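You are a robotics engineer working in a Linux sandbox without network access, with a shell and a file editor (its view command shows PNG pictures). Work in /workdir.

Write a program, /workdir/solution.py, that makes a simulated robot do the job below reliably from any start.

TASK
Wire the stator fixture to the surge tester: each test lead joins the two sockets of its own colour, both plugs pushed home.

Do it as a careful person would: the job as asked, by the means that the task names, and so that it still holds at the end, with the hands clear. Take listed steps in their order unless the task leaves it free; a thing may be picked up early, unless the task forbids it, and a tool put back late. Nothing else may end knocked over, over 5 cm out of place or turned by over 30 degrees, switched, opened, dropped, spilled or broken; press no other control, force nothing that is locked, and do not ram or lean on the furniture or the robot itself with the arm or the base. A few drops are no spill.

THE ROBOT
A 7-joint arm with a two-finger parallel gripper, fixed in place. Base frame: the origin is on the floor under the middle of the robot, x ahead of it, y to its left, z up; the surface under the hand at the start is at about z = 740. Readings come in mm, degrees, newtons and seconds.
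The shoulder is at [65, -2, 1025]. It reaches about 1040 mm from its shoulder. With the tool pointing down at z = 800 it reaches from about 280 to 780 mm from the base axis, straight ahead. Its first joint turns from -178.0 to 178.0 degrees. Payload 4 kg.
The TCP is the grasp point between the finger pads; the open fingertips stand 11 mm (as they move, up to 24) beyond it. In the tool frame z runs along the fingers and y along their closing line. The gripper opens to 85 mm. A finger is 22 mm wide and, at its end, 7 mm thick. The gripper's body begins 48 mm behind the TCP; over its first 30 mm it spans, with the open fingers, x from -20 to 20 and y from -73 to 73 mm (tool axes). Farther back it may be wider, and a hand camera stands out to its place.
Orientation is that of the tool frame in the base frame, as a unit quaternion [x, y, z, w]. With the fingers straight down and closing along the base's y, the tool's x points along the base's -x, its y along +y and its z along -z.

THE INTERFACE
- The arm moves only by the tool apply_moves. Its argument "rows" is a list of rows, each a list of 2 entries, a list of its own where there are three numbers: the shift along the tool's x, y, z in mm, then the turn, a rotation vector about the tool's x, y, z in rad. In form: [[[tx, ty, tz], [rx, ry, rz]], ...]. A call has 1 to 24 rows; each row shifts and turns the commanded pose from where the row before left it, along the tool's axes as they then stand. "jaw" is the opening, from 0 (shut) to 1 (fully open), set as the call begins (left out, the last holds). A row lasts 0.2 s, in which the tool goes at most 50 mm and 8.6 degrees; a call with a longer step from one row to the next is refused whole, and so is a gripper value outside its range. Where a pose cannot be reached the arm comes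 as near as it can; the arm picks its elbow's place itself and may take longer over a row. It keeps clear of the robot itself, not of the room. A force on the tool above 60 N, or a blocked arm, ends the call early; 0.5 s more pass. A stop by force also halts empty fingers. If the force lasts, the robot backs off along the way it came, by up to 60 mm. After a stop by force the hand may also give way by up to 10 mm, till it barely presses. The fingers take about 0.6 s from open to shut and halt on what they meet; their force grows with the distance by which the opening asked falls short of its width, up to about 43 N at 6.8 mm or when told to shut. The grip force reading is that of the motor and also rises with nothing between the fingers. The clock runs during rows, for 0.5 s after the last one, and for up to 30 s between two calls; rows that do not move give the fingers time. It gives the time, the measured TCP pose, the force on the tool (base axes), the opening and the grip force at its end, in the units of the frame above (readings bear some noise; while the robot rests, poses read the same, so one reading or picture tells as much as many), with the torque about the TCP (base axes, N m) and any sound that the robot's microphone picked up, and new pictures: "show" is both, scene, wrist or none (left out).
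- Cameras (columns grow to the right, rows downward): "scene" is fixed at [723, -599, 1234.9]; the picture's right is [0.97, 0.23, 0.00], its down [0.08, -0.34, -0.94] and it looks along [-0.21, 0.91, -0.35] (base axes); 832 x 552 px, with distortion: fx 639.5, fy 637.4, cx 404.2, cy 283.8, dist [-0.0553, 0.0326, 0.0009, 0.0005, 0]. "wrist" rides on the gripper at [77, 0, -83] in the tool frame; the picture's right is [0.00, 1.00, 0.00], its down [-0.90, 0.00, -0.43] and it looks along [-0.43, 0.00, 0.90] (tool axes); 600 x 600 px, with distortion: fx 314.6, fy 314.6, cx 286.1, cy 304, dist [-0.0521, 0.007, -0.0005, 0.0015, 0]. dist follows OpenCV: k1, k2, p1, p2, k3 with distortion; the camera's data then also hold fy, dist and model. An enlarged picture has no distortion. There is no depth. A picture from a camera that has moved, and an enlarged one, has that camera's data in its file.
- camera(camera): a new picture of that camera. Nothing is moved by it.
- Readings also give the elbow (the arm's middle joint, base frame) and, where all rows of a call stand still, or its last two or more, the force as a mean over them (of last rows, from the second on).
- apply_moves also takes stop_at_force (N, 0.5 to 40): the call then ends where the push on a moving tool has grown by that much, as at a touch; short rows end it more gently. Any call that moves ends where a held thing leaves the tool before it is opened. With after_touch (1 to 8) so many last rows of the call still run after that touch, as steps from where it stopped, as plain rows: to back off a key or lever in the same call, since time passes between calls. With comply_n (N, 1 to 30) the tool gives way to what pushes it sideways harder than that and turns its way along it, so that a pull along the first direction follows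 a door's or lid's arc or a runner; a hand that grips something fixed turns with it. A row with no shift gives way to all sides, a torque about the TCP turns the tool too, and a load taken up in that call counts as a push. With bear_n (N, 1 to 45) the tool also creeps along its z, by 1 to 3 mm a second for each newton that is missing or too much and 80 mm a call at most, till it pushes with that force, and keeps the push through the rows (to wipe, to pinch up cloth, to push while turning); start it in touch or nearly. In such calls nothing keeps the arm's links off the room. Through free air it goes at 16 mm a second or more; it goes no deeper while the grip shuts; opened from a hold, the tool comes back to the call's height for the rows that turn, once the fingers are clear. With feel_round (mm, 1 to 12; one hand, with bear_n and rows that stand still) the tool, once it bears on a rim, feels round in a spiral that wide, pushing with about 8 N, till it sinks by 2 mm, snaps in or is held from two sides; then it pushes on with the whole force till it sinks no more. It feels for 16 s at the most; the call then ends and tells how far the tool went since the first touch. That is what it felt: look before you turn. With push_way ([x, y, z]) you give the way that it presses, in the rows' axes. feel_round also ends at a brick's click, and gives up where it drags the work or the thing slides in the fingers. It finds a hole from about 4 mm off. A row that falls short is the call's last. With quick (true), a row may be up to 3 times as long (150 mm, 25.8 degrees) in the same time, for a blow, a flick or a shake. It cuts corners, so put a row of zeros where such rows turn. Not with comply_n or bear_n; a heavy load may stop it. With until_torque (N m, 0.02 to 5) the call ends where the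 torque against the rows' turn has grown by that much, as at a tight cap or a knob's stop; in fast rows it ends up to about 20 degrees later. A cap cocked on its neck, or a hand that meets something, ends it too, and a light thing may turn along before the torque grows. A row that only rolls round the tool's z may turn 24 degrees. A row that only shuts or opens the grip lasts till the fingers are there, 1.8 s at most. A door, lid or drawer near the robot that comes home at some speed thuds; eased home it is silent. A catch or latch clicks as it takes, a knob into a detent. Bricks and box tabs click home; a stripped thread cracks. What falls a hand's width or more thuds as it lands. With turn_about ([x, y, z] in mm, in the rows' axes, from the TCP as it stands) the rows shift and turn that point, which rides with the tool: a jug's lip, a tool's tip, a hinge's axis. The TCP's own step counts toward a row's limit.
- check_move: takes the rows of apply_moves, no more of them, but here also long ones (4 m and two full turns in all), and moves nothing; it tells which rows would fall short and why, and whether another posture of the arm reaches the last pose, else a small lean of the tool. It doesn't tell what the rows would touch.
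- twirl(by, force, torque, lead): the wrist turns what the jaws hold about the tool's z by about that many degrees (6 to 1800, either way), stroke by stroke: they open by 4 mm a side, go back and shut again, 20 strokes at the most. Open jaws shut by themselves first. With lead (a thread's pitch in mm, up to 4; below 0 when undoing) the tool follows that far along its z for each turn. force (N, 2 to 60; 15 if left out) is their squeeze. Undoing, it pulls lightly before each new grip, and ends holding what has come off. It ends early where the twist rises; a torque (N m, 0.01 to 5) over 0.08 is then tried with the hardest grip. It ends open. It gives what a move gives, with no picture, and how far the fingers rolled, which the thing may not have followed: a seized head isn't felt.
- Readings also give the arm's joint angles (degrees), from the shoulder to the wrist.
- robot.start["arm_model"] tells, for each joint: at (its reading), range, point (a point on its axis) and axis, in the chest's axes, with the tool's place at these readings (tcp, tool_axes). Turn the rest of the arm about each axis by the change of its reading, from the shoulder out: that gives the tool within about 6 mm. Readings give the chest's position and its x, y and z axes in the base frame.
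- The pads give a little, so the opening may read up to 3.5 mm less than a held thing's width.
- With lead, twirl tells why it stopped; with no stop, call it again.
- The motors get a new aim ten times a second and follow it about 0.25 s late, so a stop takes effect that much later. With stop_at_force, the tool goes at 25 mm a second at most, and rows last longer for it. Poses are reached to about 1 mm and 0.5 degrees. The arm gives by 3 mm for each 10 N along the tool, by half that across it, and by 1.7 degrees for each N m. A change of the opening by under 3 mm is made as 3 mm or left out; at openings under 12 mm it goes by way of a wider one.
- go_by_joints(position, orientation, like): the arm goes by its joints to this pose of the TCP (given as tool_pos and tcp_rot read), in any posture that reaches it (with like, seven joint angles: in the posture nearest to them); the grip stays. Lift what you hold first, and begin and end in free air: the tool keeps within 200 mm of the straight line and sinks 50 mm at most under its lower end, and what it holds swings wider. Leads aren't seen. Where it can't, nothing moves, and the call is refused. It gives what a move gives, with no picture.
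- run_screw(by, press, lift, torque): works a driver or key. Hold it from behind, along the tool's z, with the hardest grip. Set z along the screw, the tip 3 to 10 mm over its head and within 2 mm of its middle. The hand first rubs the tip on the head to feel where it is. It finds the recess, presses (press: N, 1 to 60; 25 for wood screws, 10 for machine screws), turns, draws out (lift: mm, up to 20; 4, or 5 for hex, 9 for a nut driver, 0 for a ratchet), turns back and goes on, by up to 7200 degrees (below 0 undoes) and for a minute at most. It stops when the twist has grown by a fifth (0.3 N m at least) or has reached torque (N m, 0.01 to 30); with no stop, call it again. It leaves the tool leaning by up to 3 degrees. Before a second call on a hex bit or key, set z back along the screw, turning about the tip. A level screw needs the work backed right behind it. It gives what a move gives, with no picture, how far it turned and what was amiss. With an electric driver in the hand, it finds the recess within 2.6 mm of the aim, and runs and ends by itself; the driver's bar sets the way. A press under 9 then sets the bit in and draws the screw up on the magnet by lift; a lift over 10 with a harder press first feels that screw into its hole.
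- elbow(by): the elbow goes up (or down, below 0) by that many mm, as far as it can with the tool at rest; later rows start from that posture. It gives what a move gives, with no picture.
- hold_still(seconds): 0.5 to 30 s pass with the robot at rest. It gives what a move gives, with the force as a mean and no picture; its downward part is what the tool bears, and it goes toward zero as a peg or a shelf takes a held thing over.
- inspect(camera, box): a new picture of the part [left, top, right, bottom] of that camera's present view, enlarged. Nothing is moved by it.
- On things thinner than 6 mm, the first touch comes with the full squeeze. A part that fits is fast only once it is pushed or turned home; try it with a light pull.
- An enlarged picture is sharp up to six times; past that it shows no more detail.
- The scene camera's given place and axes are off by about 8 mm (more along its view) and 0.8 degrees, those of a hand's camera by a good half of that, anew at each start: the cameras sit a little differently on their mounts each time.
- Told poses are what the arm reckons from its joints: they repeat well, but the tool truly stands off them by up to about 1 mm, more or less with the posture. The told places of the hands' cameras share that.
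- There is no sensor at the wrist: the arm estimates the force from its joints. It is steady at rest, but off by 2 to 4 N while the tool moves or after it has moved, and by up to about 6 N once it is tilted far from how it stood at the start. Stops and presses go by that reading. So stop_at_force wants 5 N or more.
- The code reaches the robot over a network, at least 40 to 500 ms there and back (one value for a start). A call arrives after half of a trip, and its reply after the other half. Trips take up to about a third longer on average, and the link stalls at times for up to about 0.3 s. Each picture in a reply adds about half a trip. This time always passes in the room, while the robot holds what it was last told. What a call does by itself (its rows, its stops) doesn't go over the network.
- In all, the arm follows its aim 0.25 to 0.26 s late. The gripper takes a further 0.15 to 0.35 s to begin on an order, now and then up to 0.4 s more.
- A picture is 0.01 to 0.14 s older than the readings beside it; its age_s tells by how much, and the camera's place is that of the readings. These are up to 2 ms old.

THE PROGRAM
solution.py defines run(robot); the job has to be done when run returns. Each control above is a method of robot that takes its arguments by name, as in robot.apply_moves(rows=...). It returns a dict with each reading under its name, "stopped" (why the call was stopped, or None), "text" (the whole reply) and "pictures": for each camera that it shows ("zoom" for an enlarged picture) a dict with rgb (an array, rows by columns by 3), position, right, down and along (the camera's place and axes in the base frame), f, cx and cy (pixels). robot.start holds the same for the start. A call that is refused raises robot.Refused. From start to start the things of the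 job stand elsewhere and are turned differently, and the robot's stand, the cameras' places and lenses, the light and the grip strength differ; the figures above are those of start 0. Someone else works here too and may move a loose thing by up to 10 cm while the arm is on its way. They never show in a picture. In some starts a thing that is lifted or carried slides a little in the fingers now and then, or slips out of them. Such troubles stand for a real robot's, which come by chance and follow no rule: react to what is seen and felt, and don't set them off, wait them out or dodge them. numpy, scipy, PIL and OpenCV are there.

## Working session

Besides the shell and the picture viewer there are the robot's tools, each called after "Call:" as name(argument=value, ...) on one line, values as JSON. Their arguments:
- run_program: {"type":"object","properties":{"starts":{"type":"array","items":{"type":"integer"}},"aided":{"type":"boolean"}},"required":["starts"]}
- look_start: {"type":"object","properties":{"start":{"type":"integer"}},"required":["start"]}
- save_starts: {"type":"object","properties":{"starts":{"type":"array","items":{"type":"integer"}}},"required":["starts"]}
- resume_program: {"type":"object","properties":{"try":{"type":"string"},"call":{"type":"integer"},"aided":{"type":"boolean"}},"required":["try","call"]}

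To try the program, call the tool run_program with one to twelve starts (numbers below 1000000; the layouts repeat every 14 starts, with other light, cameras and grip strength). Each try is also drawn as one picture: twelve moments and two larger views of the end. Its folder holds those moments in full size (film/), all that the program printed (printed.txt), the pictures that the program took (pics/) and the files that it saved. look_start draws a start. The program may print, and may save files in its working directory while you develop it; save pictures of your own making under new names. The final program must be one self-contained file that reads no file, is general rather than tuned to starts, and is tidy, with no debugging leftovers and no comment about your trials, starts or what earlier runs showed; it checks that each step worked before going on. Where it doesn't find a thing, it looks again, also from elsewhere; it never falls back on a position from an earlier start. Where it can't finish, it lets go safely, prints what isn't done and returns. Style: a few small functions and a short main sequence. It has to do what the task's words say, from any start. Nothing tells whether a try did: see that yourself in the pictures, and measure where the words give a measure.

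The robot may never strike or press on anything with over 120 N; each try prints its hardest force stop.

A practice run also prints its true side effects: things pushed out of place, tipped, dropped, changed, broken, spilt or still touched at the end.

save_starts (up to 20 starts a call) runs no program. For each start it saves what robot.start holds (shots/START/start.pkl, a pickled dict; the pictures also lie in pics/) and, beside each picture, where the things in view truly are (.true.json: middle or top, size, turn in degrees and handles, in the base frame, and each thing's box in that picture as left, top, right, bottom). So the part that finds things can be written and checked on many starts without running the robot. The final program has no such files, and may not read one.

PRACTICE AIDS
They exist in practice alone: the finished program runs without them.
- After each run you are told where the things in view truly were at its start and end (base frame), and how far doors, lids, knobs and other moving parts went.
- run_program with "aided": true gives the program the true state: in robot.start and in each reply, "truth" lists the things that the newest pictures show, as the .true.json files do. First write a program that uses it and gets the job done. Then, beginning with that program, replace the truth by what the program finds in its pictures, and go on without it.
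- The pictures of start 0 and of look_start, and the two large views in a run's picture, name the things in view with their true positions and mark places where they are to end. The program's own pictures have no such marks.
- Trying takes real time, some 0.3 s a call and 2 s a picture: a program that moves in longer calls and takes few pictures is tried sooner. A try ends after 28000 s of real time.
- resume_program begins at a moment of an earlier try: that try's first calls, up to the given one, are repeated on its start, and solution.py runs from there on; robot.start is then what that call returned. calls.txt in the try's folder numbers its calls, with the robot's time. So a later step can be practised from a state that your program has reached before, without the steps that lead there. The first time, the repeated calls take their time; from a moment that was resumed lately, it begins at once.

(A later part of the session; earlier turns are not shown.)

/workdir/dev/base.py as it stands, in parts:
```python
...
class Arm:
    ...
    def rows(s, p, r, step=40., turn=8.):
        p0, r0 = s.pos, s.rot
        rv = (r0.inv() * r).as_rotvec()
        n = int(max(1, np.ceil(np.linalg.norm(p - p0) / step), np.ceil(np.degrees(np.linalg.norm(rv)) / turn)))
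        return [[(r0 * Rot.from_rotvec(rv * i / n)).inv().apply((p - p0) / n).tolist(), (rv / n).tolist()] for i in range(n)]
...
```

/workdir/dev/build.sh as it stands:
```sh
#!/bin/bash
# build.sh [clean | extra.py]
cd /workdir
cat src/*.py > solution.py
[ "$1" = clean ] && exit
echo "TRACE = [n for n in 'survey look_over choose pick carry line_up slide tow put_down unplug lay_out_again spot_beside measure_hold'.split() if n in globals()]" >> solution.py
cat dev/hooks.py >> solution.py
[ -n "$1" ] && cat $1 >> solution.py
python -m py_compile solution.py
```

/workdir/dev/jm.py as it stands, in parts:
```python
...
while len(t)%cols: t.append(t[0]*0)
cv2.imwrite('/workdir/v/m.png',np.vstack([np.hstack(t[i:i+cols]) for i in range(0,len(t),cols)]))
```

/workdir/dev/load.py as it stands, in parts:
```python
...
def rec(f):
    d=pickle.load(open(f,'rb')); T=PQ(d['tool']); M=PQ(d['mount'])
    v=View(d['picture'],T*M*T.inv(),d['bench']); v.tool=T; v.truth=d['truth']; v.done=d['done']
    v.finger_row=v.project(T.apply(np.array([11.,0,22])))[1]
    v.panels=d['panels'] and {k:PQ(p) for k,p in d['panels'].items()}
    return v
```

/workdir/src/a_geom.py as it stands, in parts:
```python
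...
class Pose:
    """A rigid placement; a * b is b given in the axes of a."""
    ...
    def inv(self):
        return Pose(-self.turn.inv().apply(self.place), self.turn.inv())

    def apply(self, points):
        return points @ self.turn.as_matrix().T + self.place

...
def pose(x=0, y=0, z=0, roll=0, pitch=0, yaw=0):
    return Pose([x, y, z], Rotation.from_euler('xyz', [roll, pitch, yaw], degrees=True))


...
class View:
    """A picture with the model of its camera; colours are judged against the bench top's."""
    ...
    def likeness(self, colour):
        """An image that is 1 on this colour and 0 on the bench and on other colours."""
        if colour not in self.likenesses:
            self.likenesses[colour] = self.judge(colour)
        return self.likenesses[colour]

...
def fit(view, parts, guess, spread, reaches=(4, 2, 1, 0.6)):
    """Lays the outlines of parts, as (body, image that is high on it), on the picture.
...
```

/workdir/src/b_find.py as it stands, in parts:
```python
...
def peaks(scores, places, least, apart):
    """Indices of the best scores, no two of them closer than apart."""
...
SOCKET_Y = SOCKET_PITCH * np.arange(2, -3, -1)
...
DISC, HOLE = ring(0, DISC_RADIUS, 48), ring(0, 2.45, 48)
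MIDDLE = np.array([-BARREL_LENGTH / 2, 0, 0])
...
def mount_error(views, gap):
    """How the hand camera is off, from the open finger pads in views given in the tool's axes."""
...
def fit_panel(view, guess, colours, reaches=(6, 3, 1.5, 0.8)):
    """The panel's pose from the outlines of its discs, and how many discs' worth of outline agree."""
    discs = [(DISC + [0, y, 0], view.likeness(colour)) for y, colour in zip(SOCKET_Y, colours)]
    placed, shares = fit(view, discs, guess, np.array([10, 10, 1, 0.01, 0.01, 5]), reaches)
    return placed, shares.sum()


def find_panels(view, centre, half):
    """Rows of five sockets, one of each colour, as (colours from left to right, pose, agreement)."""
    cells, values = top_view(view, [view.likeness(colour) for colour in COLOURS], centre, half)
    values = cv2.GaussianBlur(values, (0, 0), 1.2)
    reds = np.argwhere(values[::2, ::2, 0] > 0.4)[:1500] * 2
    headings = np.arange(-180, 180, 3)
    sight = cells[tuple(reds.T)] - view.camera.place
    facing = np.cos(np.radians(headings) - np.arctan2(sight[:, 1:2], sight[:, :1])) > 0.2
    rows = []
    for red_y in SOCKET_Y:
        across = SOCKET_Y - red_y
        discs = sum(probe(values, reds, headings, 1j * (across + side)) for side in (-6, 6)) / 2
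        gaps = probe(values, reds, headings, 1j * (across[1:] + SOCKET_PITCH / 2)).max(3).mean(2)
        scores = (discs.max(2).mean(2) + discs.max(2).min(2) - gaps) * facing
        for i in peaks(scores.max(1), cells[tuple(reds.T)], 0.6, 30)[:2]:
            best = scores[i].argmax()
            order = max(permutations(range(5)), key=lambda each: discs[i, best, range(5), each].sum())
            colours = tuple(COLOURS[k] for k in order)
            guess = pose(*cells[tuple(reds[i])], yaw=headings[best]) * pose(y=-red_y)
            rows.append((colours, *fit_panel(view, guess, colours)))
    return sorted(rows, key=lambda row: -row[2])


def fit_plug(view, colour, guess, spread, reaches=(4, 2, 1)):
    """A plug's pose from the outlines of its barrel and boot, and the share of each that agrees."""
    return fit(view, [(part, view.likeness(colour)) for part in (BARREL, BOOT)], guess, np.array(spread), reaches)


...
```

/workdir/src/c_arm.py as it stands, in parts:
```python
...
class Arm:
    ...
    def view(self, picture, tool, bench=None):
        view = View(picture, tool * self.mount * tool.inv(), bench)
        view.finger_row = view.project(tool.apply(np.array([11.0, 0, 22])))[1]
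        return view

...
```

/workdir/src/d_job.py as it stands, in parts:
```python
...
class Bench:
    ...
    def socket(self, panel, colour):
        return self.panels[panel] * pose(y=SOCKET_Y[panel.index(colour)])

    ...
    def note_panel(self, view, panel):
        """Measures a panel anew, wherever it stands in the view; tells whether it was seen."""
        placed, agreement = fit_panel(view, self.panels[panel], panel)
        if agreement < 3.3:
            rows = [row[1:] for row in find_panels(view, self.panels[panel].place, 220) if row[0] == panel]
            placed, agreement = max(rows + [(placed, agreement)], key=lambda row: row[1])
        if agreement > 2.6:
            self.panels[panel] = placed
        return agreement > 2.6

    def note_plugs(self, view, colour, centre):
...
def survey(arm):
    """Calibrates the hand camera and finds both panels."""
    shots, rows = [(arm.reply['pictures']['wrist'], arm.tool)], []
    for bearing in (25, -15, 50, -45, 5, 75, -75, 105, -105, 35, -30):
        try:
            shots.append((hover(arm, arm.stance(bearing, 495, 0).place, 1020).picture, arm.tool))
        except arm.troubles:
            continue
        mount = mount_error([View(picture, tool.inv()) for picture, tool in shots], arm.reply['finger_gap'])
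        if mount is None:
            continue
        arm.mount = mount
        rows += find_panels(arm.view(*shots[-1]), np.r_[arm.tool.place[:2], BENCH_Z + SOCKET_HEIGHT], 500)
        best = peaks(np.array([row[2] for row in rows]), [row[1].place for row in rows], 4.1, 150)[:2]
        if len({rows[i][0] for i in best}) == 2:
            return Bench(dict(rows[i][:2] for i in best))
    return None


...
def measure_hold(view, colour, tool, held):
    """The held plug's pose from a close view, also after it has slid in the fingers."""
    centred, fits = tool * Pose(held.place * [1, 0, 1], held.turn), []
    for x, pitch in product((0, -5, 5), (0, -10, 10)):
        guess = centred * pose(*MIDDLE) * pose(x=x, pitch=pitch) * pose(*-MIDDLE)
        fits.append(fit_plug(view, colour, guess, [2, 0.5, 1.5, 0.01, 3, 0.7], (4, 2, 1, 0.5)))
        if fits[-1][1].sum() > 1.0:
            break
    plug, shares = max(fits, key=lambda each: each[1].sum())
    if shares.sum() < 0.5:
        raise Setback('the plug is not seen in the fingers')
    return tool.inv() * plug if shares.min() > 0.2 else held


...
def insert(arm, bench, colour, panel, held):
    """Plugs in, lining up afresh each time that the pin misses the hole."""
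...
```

Call:
run_program(starts=[70003,70005,70000,70006,70008,70009])

```text
start 70003: the program ran to its end; ended at 658 s after 454 calls; force stops 0; side effects: none; picture: runs/034_start70003/film.png
truly, at the start (base frame, mm): blue test lead middle [256.0, 378.0, 743.0]; blue test plug middle [310.0, 483.0, 746.0], turned -42.0 degrees; blue test plug middle [355.0, 442.0, 746.0], turned -42.0 degrees; green test lead middle [302.0, 260.0, 743.0]; green test plug middle [362.0, 362.0, 746.0], turned -45.0 degrees; green test plug middle [404.0, 319.0, 746.0], turned -45.0 degrees; red test lead middle [364.0, 190.0, 743.0]; red test plug middle [438.0, 282.0, 746.0], turned -53.0 degrees; red test plug middle [474.0, 234.0, 746.0], turned -53.0 degrees; black test lead middle [459.0, -22.0, 742.0]; black test plug middle [482.0, 94.0, 746.0], turned -26.0 degrees; black test plug middle [536.0, 68.0, 746.0], turned -26.0 degrees; yellow test lead middle [575.0, -80.0, 743.0]; yellow test plug middle [667.0, -5.0, 746.0], turned -65.0 degrees; yellow test plug middle [692.0, -59.0, 746.0], turned -65.0 degrees
truly, at the end (base frame, mm): blue test lead middle [495.0, 251.0, 770.0]; blue test plug middle [625.0, 274.0, 788.0], turned -53.0 degrees; blue test plug middle [479.0, 361.0, 788.0], turned -45.0 degrees; green test lead middle [556.0, 194.0, 767.0]; green test plug middle [691.0, 188.0, 788.0], turned -53.0 degrees; green test plug middle [530.0, 310.0, 788.0], turned -45.0 degrees; red test lead middle [480.0, 268.0, 765.0]; red test plug middle [428.0, 412.0, 788.0], turned -44.0 degrees; red test plug middle [647.0, 245.0, 788.0], turned -53.0 degrees; black test lead middle [549.0, 187.0, 765.0]; black test plug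 middle [504.0, 336.0, 788.0], turned -44.0 degrees; black test plug middle [713.0, 160.0, 788.0], turned -53.0 degrees; yellow test lead middle [506.0, 244.0, 776.0]; yellow test plug middle [669.0, 217.0, 788.0], turned -53.0 degrees; yellow test plug middle [453.0, 387.0, 788.0], turned -45.0 degrees; stator fixture middle [766.0, 290.0, 781.0], turned -53.0 degrees

start 70005: the program ran to its end; ended at 1936 s after 1480 calls; force stops 0; side effects: none; picture: runs/034_start70005/film.png
truly, at the start (base frame, mm): blue test lead middle [405.0, 59.0, 743.0]; blue test plug middle [485.0, 147.0, 746.0], turned -57.0 degrees; blue test plug middle [517.0, 96.0, 746.0], turned -57.0 degrees; green test lead middle [342.0, -92.0, 743.0]; green test plug middle [435.0, -19.0, 746.0], turned -66.0 degrees; green test plug middle [459.0, -74.0, 746.0], turned -66.0 degrees; red test lead middle [328.0, -187.0, 743.0]; red test plug middle [430.0, -127.0, 746.0], turned -74.0 degrees; red test plug middle [446.0, -185.0, 746.0], turned -74.0 degrees; black test lead middle [253.0, -285.0, 742.0]; black test plug middle [370.0, -270.0, 746.0], turned -97.0 degrees; black test plug middle [363.0, -329.0, 746.0], turned -97.0 degrees; yellow test lead middle [422.0, -563.0, 743.0]; yellow test plug middle [540.0, -567.0, 746.0], turned -107.0 degrees; yellow test plug middle [523.0, -624.0, 746.0], turned -107.0 degrees
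truly, at the end (base frame, mm): blue test lead middle [437.0, -210.0, 773.0]; blue test plug middle [510.0, -303.0, 788.0], turned -88.0 degrees; blue test plug middle [546.0, -135.0, 788.0], turned -89.0 degrees; green test lead middle [469.0, -303.0, 772.0]; green test plug middle [546.0, -207.0, 788.0], turned -89.0 degrees; green test plug middle [515.0, -411.0, 788.0], turned -87.0 degrees; red test lead middle [476.0, -201.0, 767.0]; red test plug middle [512.0, -339.0, 788.0], turned -88.0 degrees; red test plug middle [544.0, -63.0, 788.0], turned -88.0 degrees; black test lead middle [403.0, -244.0, 753.0]; black test plug middle [509.0, -258.0, 749.0], turned -108.0 degrees; black test plug middle [514.0, -268.0, 759.0], turned -87.0 degrees; yellow test lead middle [456.0, -236.0, 780.0]; yellow test plug middle [513.0, -375.0, 788.0], turned -88.0 degrees; yellow test plug middle [545.0, -99.0, 788.0], turned -88.0 degrees; stator fixture middle [635.0, -369.0, 781.0], turned -87.0 degrees
Trying again: the plug did not snap home.
Trying again: the plug did not snap home.
Trying again: the move was cut short.
Trying again: the fingers do not hold the barrel.
Trying again: the plug does not lie as it was seen.
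Trying again: the fingers do not hold the barrel.
Trying again: the plug does not lie as it was seen.
Trying again: the fingers do not hold the barrel.
Trying again: the plug did not snap home.
Trying again: the plug did not snap home.
Trying again: the fingers do not hold the barrel.
Trying again: the fingers do not hold the barrel.
Trying again: the fingers do not hold the barrel.
Trying again: the fingers do not hold the barrel.
Trying again: the fingers do not hold the barrel.
Trying again: the fingers do not hold the barrel.
Trying again: the fingers do not hold the barrel.
Trying again: the fingers do not hold the barrel.
Trying again: the fingers do not hold the barrel.
Trying again: the fingers do not hold the barrel.
Trying again: the fingers do not hold the barrel.
Trying again: the fingers do not hold the barrel.
Trying again: the fingers do not hold the barrel.
Trying again: the fingers do not hold the barrel.
Trying again: the fingers do not hold the barrel.
Trying again: the fingers do not hold the barrel.
Trying again: the fingers do not hold the barrel.
Trying again: the fingers do not hold the barrel.
Trying again: the fingers do not hold the barrel.
Not done: the black lead is not pushed home at both ends.

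start 70000: the program ran to its end; ended at 790 s after 523 calls; force stops 0; side effects: none; picture: runs/034_start70000/film.png
truly, at the start (base frame, mm): blue test lead middle [242.0, 443.0, 744.0]; blue test plug middle [260.0, 560.0, 746.0], turned -23.0 degrees; blue test plug middle [315.0, 536.0, 746.0], turned -23.0 degrees; green test lead middle [259.0, 373.0, 744.0]; green test plug middle [354.0, 443.0, 747.0], turned -68.0 degrees; green test plug middle [376.0, 388.0, 746.0], turned -68.0 degrees; red test lead middle [381.0, 233.0, 743.0]; red test plug middle [421.0, 344.0, 746.0], turned -34.0 degrees; red test plug middle [470.0, 310.0, 746.0], turned -34.0 degrees; black test lead middle [530.0, 119.0, 743.0]; black test plug middle [598.0, 215.0, 746.0], turned -50.0 degrees; black test plug middle [637.0, 169.0, 746.0], turned -50.0 degrees; yellow test lead middle [736.0, 99.0, 743.0]; yellow test plug middle [845.0, 145.0, 746.0], turned -82.0 degrees; yellow test plug middle [853.0, 86.0, 746.0], turned -82.0 degrees
truly, at the end (base frame, mm): blue test lead middle [510.0, 314.0, 778.0]; blue test plug middle [623.0, 330.0, 788.0], turned 138.0 degrees; blue test plug middle [479.0, 432.0, 788.0], turned 136.0 degrees; green test lead middle [564.0, 260.0, 775.0]; green test plug middle [705.0, 260.0, 788.0], turned -42.0 degrees; green test plug middle [530.0, 381.0, 788.0], turned -44.0 degrees; red test lead middle [488.0, 336.0, 765.0]; red test plug middle [428.0, 482.0, 788.0], turned -44.0 degrees; red test plug middle [651.0, 307.0, 788.0], turned -42.0 degrees; black test lead middle [567.0, 261.0, 765.0]; black test plug middle [505.0, 407.0, 788.0], turned -44.0 degrees; black test plug middle [731.0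, 235.0, 788.0], turned -42.0 degrees; yellow test lead middle [518.0, 315.0, 776.0]; yellow test plug middle [678.0, 283.0, 788.0], turned -42.0 degrees; yellow test plug middle [454.0, 457.0, 788.0], turned -44.0 degrees; stator fixture middle [758.0, 374.0, 781.0], turned -41.0 degrees

start 70006: the program ran to its end; ended at 867 s after 633 calls; force stops 0; side effects: none; picture: runs/034_start70006/film.png
truly, at the start (base frame, mm): blue test lead middle [161.0, 407.0, 741.0]; blue test plug middle [208.0, 514.0, 746.0], turned -39.0 degrees; blue test plug middle [256.0, 478.0, 747.0], turned -40.0 degrees; green test lead middle [244.0, 468.0, 751.0]; green test plug middle [316.0, 563.0, 746.0], turned -73.0 degrees; green test plug middle [334.0, 506.0, 746.0], turned -73.0 degrees; red test lead middle [325.0, 384.0, 743.0]; red test plug middle [388.0, 483.0, 746.0], turned -47.0 degrees; red test plug middle [429.0, 439.0, 746.0], turned -47.0 degrees; black test lead middle [416.0, 218.0, 743.0]; black test plug middle [452.0, 331.0, 746.0], turned -32.0 degrees; black test plug middle [503.0, 299.0, 746.0], turned -32.0 degrees; yellow test lead middle [583.0, 19.0, 743.0]; yellow test plug middle [605.0, 136.0, 746.0], turned -25.0 degrees; yellow test plug middle [659.0, 110.0, 746.0], turned -25.0 degrees; stator fixture middle [678.0, 432.0, 781.0], turned -47.0 degrees
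truly, at the end (base frame, mm): blue test lead middle [420.0, 400.0, 766.0]; blue test plug middle [457.0, 540.0, 788.0], turned -40.0 degrees; blue test plug middle [540.0, 401.0, 788.0], turned -47.0 degrees; green test lead middle [499.0, 367.0, 773.0]; green test plug middle [615.0, 323.0, 788.0], turned -47.0 degrees; green test plug middle [511.0, 493.0, 788.0], turned -40.0 degrees; red test lead middle [421.0, 423.0, 764.0]; red test plug middle [402.0, 587.0, 788.0], turned -40.0 degrees; red test plug middle [565.0, 375.0, 788.0], turned -47.0 degrees; black test lead middle [495.0, 348.0, 770.0]; black test plug middle [484.0, 516.0, 788.0], turned -40.0 degrees; black test plug middle [639.0, 297.0, 788.0], turned -47.0 degrees; yellow test lead middle [450.0, 400.0, 786.0]; yellow test plug middle [590.0, 349.0, 788.0], turned -47.0 degrees; yellow test plug middle [429.0, 563.0, 788.0], turned -41.0 degrees; stator fixture middle [678.0, 432.0, 781.0], turned -47.0 degrees
Trying again: the plug did not snap home.
Trying again: the fingers do not hold the barrel.

start 70008: the program ran to its end; ended at 719 s after 495 calls; force stops 0; side effects: none; picture: runs/034_start70008/film.png
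truly, at the start (base frame, mm): blue test lead middle [212.0, 641.0, 743.0]; blue test plug middle [298.0, 722.0, 746.0], turned -62.0 degrees; blue test plug middle [327.0, 669.0, 746.0], turned -62.0 degrees; green test lead middle [269.0, 400.0, 743.0]; green test plug middle [339.0, 496.0, 746.0], turned -51.0 degrees; green test plug middle [377.0, 449.0, 746.0], turned -51.0 degrees; red test lead middle [360.0, 364.0, 743.0]; red test plug middle [448.0, 443.0, 746.0], turned -63.0 degrees; red test plug middle [475.0, 389.0, 746.0], turned -63.0 degrees; black test lead middle [524.0, 126.0, 743.0]; black test plug middle [528.0, 244.0, 746.0], turned -17.0 degrees; black test plug middle [586.0, 227.0, 746.0], turned -17.0 degrees; yellow test lead middle [685.0, 154.0, 743.0]; yellow test plug middle [793.0, 203.0, 746.0], turned -80.0 degrees; yellow test plug middle [803.0, 143.0, 746.0], turned -80.0 degrees; surge tester middle [529.0, 553.0, 815.0], turned -45.0 degrees
truly, at the end (base frame, mm): blue test lead middle [468.0, 395.0, 782.0]; blue test plug middle [599.0, 419.0, 788.0], turned -64.0 degrees; blue test plug middle [479.0, 503.0, 788.0], turned -45.0 degrees; green test lead middle [533.0, 349.0, 770.0]; green test plug middle [530.0, 452.0, 788.0], turned -45.0 degrees; green test plug middle [647.0, 322.0, 788.0], turned -64.0 degrees; red test lead middle [456.0, 406.0, 763.0]; red test plug middle [428.0, 554.0, 788.0], turned -45.0 degrees; red test plug middle [614.0, 387.0, 788.0], turned -64.0 degrees; black test lead middle [507.0, 328.0, 764.0]; black test plug middle [504.0, 477.0, 788.0], turned -45.0 degrees; black test plug middle [663.0, 290.0, 788.0], turned -64.0 degrees; yellow test lead middle [482.0, 387.0, 776.0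]; yellow test plug middle [630.0, 354.0, 788.0], turned -64.0 degrees; yellow test plug middle [453.0, 528.0, 788.0], turned -44.0 degrees; surge tester middle [529.0, 553.0, 815.0], turned -45.0 degrees

start 70009: the program ran to its end; ended at 861 s after 529 calls; force stops 0; side effects: none; picture: runs/034_start70009/film.png
truly, at the start (base frame, mm): blue test lead middle [387.0, 186.0, 743.0]; blue test plug middle [501.0, 216.0, 746.0], turned -90.0 degrees; blue test plug middle [501.0, 156.0, 746.0], turned -90.0 degrees; green test lead middle [373.0, -34.0, 743.0]; green test plug middle [470.0, 32.0, 746.0], turned -70.0 degrees; green test plug middle [490.0, -24.0, 746.0], turned -70.0 degrees; red test lead middle [328.0, -58.0, 744.0]; red test plug middle [444.0, -73.0, 747.0], turned -112.0 degrees; red test plug middle [420.0, -135.0, 746.0], turned -115.0 degrees; black test lead middle [368.0, -354.0, 743.0]; black test plug middle [486.0, -357.0, 746.0], turned -107.0 degrees; black test plug middle [469.0, -415.0, 746.0], turned -107.0 degrees; yellow test lead middle [356.0, -463.0, 743.0]; yellow test plug middle [471.0, -489.0, 746.0], turned -118.0 degrees; yellow test plug middle [444.0, -542.0, 746.0], turned -118.0 degrees
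truly, at the end (base frame, mm): blue test lead middle [470.0, -176.0, 780.0]; blue test plug middle [577.0, -257.0, 788.0], turned -100.0 degrees; blue test plug middle [547.0, -86.0, 788.0], turned -88.0 degrees; green test lead middle [473.0, -261.0, 777.0]; green test plug middle [549.0, -158.0, 788.0], turned -87.0 degrees; green test plug middle [560.0, -364.0, 788.0], turned 80.0 degrees; red test lead middle [474.0, -154.0, 767.0]; red test plug middle [545.0, -14.0, 788.0], turned -88.0 degrees; red test plug middle [572.0, -293.0, 788.0], turned -100.0 degrees; black test lead middle [480.0, -258.0, 770.0]; black test plug middle [554.0, -399.0, 788.0], turned -100.0 degrees; black test plug middle [548.0, -122.0, 788.0], turned -88.0 degrees; yellow test lead middle [479.0, -189.0, 785.0]; yellow test plug middle [565.0, -328.0, 788.0], turned -100.0 degrees; yellow test plug middle [546.0, -50.0, 788.0], turned -87.0 degrees; stator fixture middle [685.0, -348.0, 781.0], turned -99.0 degrees
```

```bash
cd /workdir; ls runs/034_start70005/pics | grep png | sort -n | tr '\n' ' ' | sed 's/.png//g; s/_wrist/w/g; s/_zoom/Z/g' | cut -c1-700; echo;  ls runs/034_start70006/pics | grep png | sort -n | tr '\n' ' ' | sed 's/.png//g; s/_wrist/w/g; s/_zoom/Z/g'; cat > dev/pm.py <<'E'
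import sys,glob,cv2,numpy as np
# pm.py cols size run:n n ... : montage of a run's own pictures (pics/), upright -> v/m.png
cols,size=int(sys.argv[1]),int(sys.argv[2]); t=[]
for a in sys.argv[3:]:
    if ':' in a: d,a=a.split(':')
    f=sorted(glob.glob('/workdir/runs/%s/pics/%03d_*.png'%(d,int(a))))[-1]
    im=cv2.imread(f)[::-1,::-1].astype(float); im=np.clip(im*(150/max(60,np.percentile(im,70))),0,255).astype(np.uint8)
    im=cv2.resize(im,(size,size),interpolation=cv2.INTER_AREA); cv2.putText(im,d[9:]+' '+a,(3,14),0,.5,(0,255,255),1); t.append(im)
while len(t)%cols: t.append(t[0]*0)
cv2.imwrite('/workdir/v/m.png',np.vstack([np.hstack(t[i:i+cols]) for i in range(0,len(t),cols)]))
E
```

```text
000_scene 000w 005w 010w 015w 020w 026w 029w 035Z 042w 044Z 079w 085Z 092w 094Z 130w 134Z 144w 146Z 185w 186Z 190w 191Z 194w 198Z 207w 210Z 242w 245w 249w 254w 275w 277Z 312w 313Z 317w 318Z 321w 326Z 335w 337Z 371w 377Z 390w 391Z 394w 395Z 400w 411w 416Z 423w 424Z 428w 429Z 435w 445w 450Z 458w 459Z 463w 464Z 469w 481w 484w 488w 493w 512w 514Z 545w 551Z 556w 558Z 595w 596Z 600w 615w 616Z 620w 621Z 624w 628Z 635w 637Z 675w 676Z 680w 681Z 685w 695w 699w 702w 705w 708w 711w 714w 717w 720w 725w 736w 737Z 741w 742Z 747w 759w 763w 766w 769w 772w 777w 780w 783w 787w 792w 804w 805Z 809w 810Z 815w 826w 830w 833w 836w 839w 843w 846w 849w 853w 857w 867w 868Z 872w 873Z 878w 887w 891w 894w 897w 900w 903w 

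000_scene 000w 003w 007w 010w 014w 018w 021w 025w 030Z 038w 040Z 077w 082Z 089w 091Z 126w 132Z 138w 140Z 173w 179Z 186w 189Z 215Z 254w 255Z 259w 276w 277Z 281w 301w 302Z 305w 306Z 309w 313Z 319w 321Z 355w 359w 362w 367w 384w 386Z 421w 425Z 432w 434Z 468w 472Z 481w 483Z 514w 518Z 531w 532Z 535w 536Z 540w 544Z 550w 552Z 583w 588Z 597w 599Z 631w 636Z 644w 646Z 679w 680Z 683w 684Z 
```

```bash
cd /workdir && python dev/pm.py 4 330 034_start70005:134 144 146 186 210 275 277 313
```

```text
(no output)
```

View /workdir/v/m.png

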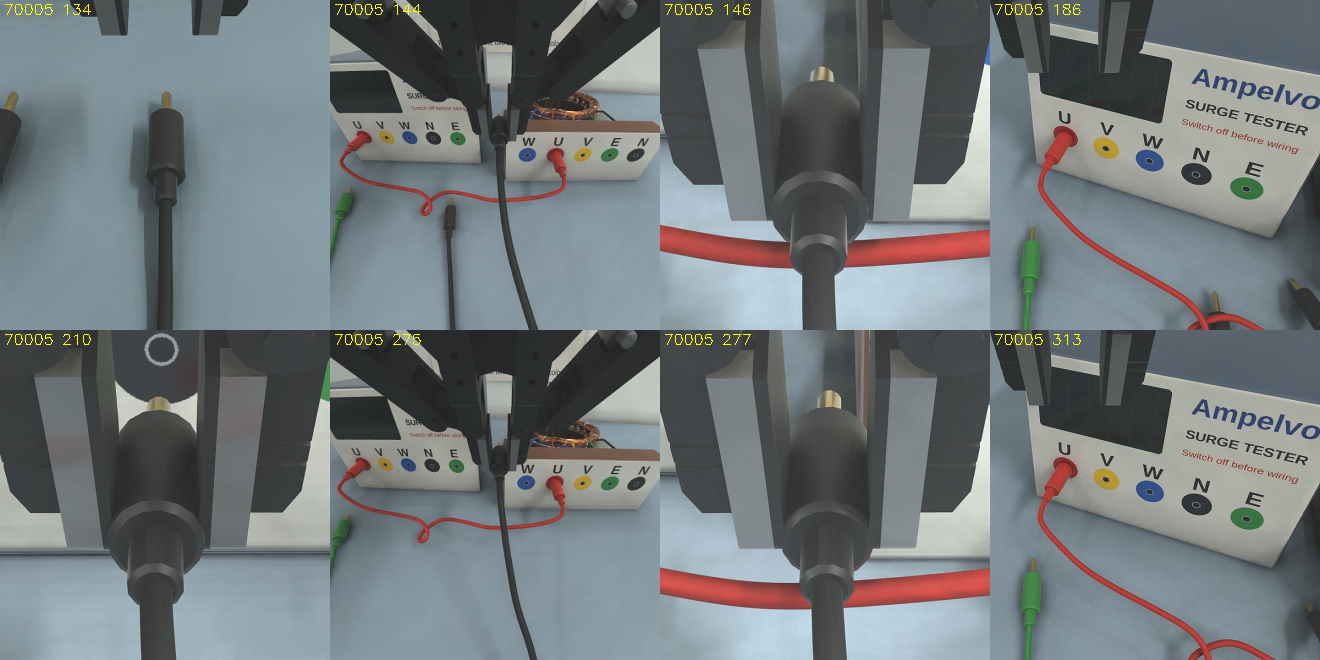

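```bash
cd /workdir && cat > dev/bench_rows.py <<'E'
import sys,json,os,re; sys.path.insert(0,'/workdir/dev')
from load import *
import load
from multiprocessing import Pool
T,F=('red','yellow','blue','black','green'),('blue','red','yellow','green','black')
def shares_of(view,placed,colours):
    discs=[(DISC+[0,y,0],view.likeness(c)) for y,c in zip(SOCKET_Y,colours)]
    return fit(view,discs,placed,np.array([10,10,1,0.01,0.01,5]),(1.5,0.8))[1]
def one(f):
    if f.endswith('pkl'): v=rec(f)
    else:
        p=json.load(open(f[:-3]+'json')); p['rgb']=cv2.imread(f)[...,::-1]; v=View(p); v.finger_row=365
    c=v.camera.place+v.camera.turn.apply([0,0,1])*[1,1,0]*100
    return f,[(r[0],r[1].place,r[2],shares_of(v,r[1],r[0])) for r in find_panels(v,np.r_[c[:2],788.],500) if r[2]>3]
jobs=[]
for d in sorted(glob.glob('/workdir/runs/03[34]_start*')):
    jobs+=sorted(glob.glob(d+'/pics/*_wrist.png'),key=lambda f:int(f.split('/')[-1].split('_')[0]))[1:6]
for d in sorted(glob.glob('/workdir/runs/02[48]_start*')+glob.glob('/workdir/runs/032_start*')):
    jobs+=sorted(glob.glob(d+'/p00[1-5]_hover.pkl'))
if __name__=='__main__':
    R=Pool(2).map(one,jobs); pickle.dump(R,open('/tmp/rows.pkl','wb'))
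    true=np.array([(r[2],r[3].min()) for f,rs in R for r in rs if r[0] in (T,F) and r[2]>4.1])
    print(len(jobs),len(true),np.percentile(true,[0,2,5,10,25,50],axis=0).T.round(2))
    false=sorted([(round(r[3].min(),2),round(r[2],2),''.join(c[0] if c!='black' else 'K' for c in r[0]),f.split('/')[3][4:],f.split('/')[-1][:4]) for f,rs in R for r in rs if r[0] not in (T,F)],reverse=True)
    print(len(false),sum(x[1]>4.1 for x in false)); [print(*x) for x in false[:10]]
E
OMP_NUM_THREADS=1 timeout 570 python dev/bench_rows.py
```

```text
204 200 [[4.33 4.4  4.56 4.65 4.77 4.94]
 [0.4  0.56 0.62 0.69 0.81 0.95]]
118 35
0.46 4.29 Kbryg start5012 010_
0.46 4.12 Kbryg start70000 018_
0.44 4.33 Kbryg start203 p004
0.42 4.17 Kbryg start209 p005
0.4 4.15 Kbryg start70006 010_
0.4 4.15 Kbryg start5018 004_
0.35 4.33 Kbryg start5019 018_
0.35 4.0 Kbryg start205 p003
0.33 4.27 Kbryg start428 p005
0.33 3.98 Kbryg start70000 003_
```

```bash
cd /workdir && python - <<'E'
import pickle,collections,numpy as np
R=pickle.load(open('/tmp/rows.pkl','rb')); T,F=('red','yellow','blue','black','green'),('blue','red','yellow','green','black')
b=collections.defaultdict(lambda:{T:0,F:0})
for f,rs in R:
    for r in rs:
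        if r[0] in (T,F): k=f.split('/')[3]; b[k][r[0]]=max(b[k][r[0]],r[3].min())
print(sorted((round(float(min(v.values())),2),k[9:]) for k,v in b.items())[:6])
print([(f[-13:-10],''.join(c[0] for c in r[0]),r[3].round(2).tolist()) for f,rs in R if '70005' in f for r in rs])
def edit(p,*pairs):
    s=open(p).read()
    for a,b in pairs:
        assert s.count(a)==1,a
        s=s.replace(a,b)
    open(p,'w').write(s)
edit('src/b_find.py',
 ('''and how many discs' worth of outline agree."""''','''and the share of each that agrees."""'''),
 ("""    placed, shares = fit(view, discs, guess, np.array([10, 10, 1, 0.01, 0.01, 5]), reaches)
    return placed, shares.sum()
""","""    return fit(view, discs, guess, np.array([10, 10, 1, 0.01, 0.01, 5]), reaches)
"""),
 ("(colours from left to right, pose, agreement)","(colours from left to right, pose, shares that agree)"),
 ("    return sorted(rows, key=lambda row: -row[2])\n","    return rows\n"))
edit('src/d_job.py',
 ("""        placed, agreement = fit_panel(view, self.panels[panel], panel)
        if agreement < 3.3:
""","""        placed, shares = fit_panel(view, self.panels[panel], panel)
        if shares.sum() < 3.3:
"""),
 ("""            placed, agreement = max(rows + [(placed, agreement)], key=lambda row: row[1])
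        if agreement > 2.6:
            self.panels[panel] = placed
        return agreement > 2.6
""","""            placed, shares = max(rows + [(placed, shares)], key=lambda row: row[1].sum())
        if shares.sum() > 2.6:
            self.panels[panel] = placed
        return shares.sum() > 2.6
"""),
 ('''"""Calibrates the hand camera and finds both panels."""''','''"""Calibrates the hand camera and finds both panels, judged by their worst disc: a dark gap is no socket."""'''),
 ("""        best = peaks(np.array([row[2] for row in rows]), [row[1].place for row in rows], 4.1, 150)[:2]
""","""        worst = np.array([row[2].min() for row in rows])
        best = peaks(worst, [row[1].place for row in rows], 0.72 - 0.025 * len(shots), 150)[:2]
"""))
E
python dev/pm.py 4 300 034_start70006:179 189 215 255
```

```text
[(0.0, '201'), (0.0, '305'), (0.0, '411'), (0.0, '70005'), (0.58, '417'), (0.65, '207')]
[('010', 'rybbg', [1.0, 1.0, 1.0, 1.0, 1.0]), ('010', 'bbryg', [0.15, 1.0, 1.0, 1.0, 1.0]), ('020', 'rybbg', [1.0, 1.0, 1.0, 1.0, 1.0])]
```

View /workdir/v/m.png

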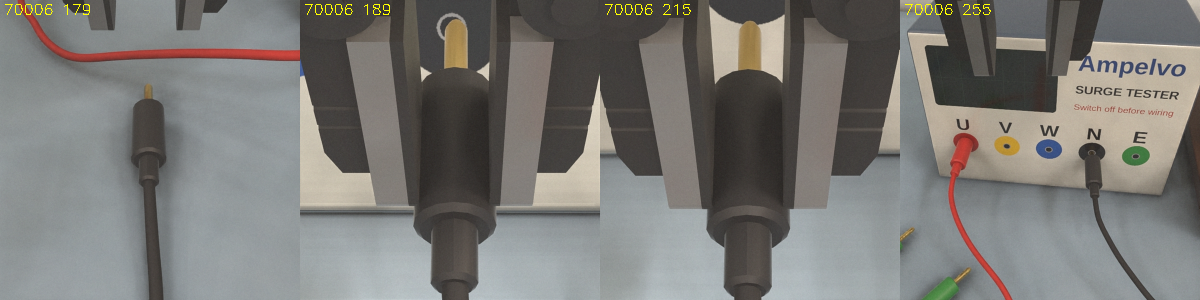

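```bash
cd /workdir && cat > /tmp/t.py <<'E'
import sys,json; sys.path.insert(0,'/workdir/dev')
from load import *
def pic(d,n):
    f=sorted(glob.glob(f'/workdir/runs/{d}/pics/{n:03d}_*.png'))[-1]; p=json.load(open(f[:-3]+'json')); p['rgb']=cv2.imread(f)[...,::-1]; return p
d='034_start70006'; p0=pic(d,0); C0=View(p0).camera
r=rec('/workdir/runs/032_start412/p001_hover.pkl'); LENS=r.tool.inv()*View(r.picture).camera
print(LENS.place.round(1))
tool=lambda p:View(p).camera*LENS.inv()
ps=[pic(d,n) for n in (0,3,7)]; M=mount_error([View(p,tool(p).inv()) for p in ps],85.2); print(M.place.round(1))
w=pic(d,186); Tw=tool(w); bench=View(w).bench
cases=[]
p=pic(d,189); Tz=Pose(np.array(p['position'])-Tw.turn.apply(LENS.place),Tw.turn); cases.append((View(p,Tz*M*Tz.inv(),bench),Tz,'70006'))
for f in ('028_start302/p036','024_start206/p025','024_start204/p042'):
    v=rec(f'/workdir/runs/{f}_line_up.pkl'); cases.append((v,v.tool,f))
for v,T,name in cases:
    centred=T*pose(-13.9,0,29.6,180,-25,180); out=[]
    for x,pitch in product((0,-5,5),(0,-10,10,-20,20,-30,30)):
        guess=centred*pose(*MIDDLE)*pose(x=x,pitch=pitch)*pose(*-MIDDLE)
        q,s=fit_plug(v,'black',guess,[2,0.5,1.5,0.01,3,0.7],(4,2,1,0.5)); r=centred.inv()*q
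        out.append((x,pitch,*s,*r.place[[0,2]],r.turn.as_euler('xyz',degrees=True)[1]))
    out=np.array(out); s=out[:,2]+out[:,3]; near=np.abs(out[:,1])<=10
    print(name,out[near][s[near].argmax()].round(2).tolist(),out[s.argmax()].round(2).tolist())
E
python /tmp/t.py
```

```text
[ 75.5   0.6 -83.1]
[ 4.4 -2.1  0.2]
70006 [-5.0, -10.0, 0.23, 0.42, -5.4, 3.29, -9.5] [5.0, -20.0, 0.44, 0.69, 2.53, 3.67, -24.41]
028_start302/p036 [5.0, 10.0, 0.15, 0.38, 6.49, -2.54, 10.8] [0.0, -30.0, 0.23, 0.29, -0.64, 8.32, -26.24]
024_start206/p025 [5.0, 10.0, 0.12, 0.6, 5.63, -3.53, 10.57] [5.0, 10.0, 0.12, 0.6, 5.63, -3.53, 10.57]
024_start204/p042 [0.0, 0.0, 0.35, 0.42, 1.28, 2.08, -0.52] [0.0, 0.0, 0.35, 0.42, 1.28, 2.08, -0.52]
```

```bash
cd /workdir && python - <<'E'
p='src/d_job.py'; s=open(p).read()
a=s[s.index("    for x, pitch in product((0, -5, 5), (0, -10, 10)):"):s.index("    if shares.sum() < 0.5:")]
s=s.replace(a,"""    near, far = (list(product((0, -5, 5), pitches)) for pitches in [(0, -10, 10), (-20, 20, -30, 30)])
    for x, pitch in near + far:
        guess = centred * pose(*MIDDLE) * pose(x=x, pitch=pitch) * pose(*-MIDDLE)
        fits.append(fit_plug(view, colour, guess, [2, 0.5, 1.5, 0.01, 3, 0.7], (4, 2, 1, 0.5)))
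        plug, shares = max(fits, key=lambda each: each[1].sum())
        if shares.sum() > (1.0 if len(fits) < len(near) else 0.75):
            break
""")
assert s.count("shares.min() > 0.2 else")==1
s=s.replace("shares.min() > 0.2 else","shares.min() > 0.25 else")
open(p,'w').write(s)
E
awk 'length>120' src/*.py | wc -l; grep -n "fit_panel\|find_panels" src/*.py | cut -c1-150; dev/build.sh; cp solution.py dev/solution_035.py; rm -rf runs/01[0-9]_start*/p*.pkl.none
```

```text
0
src/b_find.py:54:def fit_panel(view, guess, colours, reaches=(6, 3, 1.5, 0.8)):
src/b_find.py:60:def find_panels(view, centre, half):
src/b_find.py:79:            rows.append((colours, *fit_panel(view, guess, colours)))
src/d_job.py:61:        placed, shares = fit_panel(view, self.panels[panel], panel)
src/d_job.py:63:            rows = [row[1:] for row in find_panels(view, self.panels[panel].place, 220) if row[0] == panel]
src/d_job.py:109:        rows += find_panels(arm.view(*shots[-1]), np.r_[arm.tool.place[:2], BENCH_Z + SOCKET_HEIGHT], 500)
```

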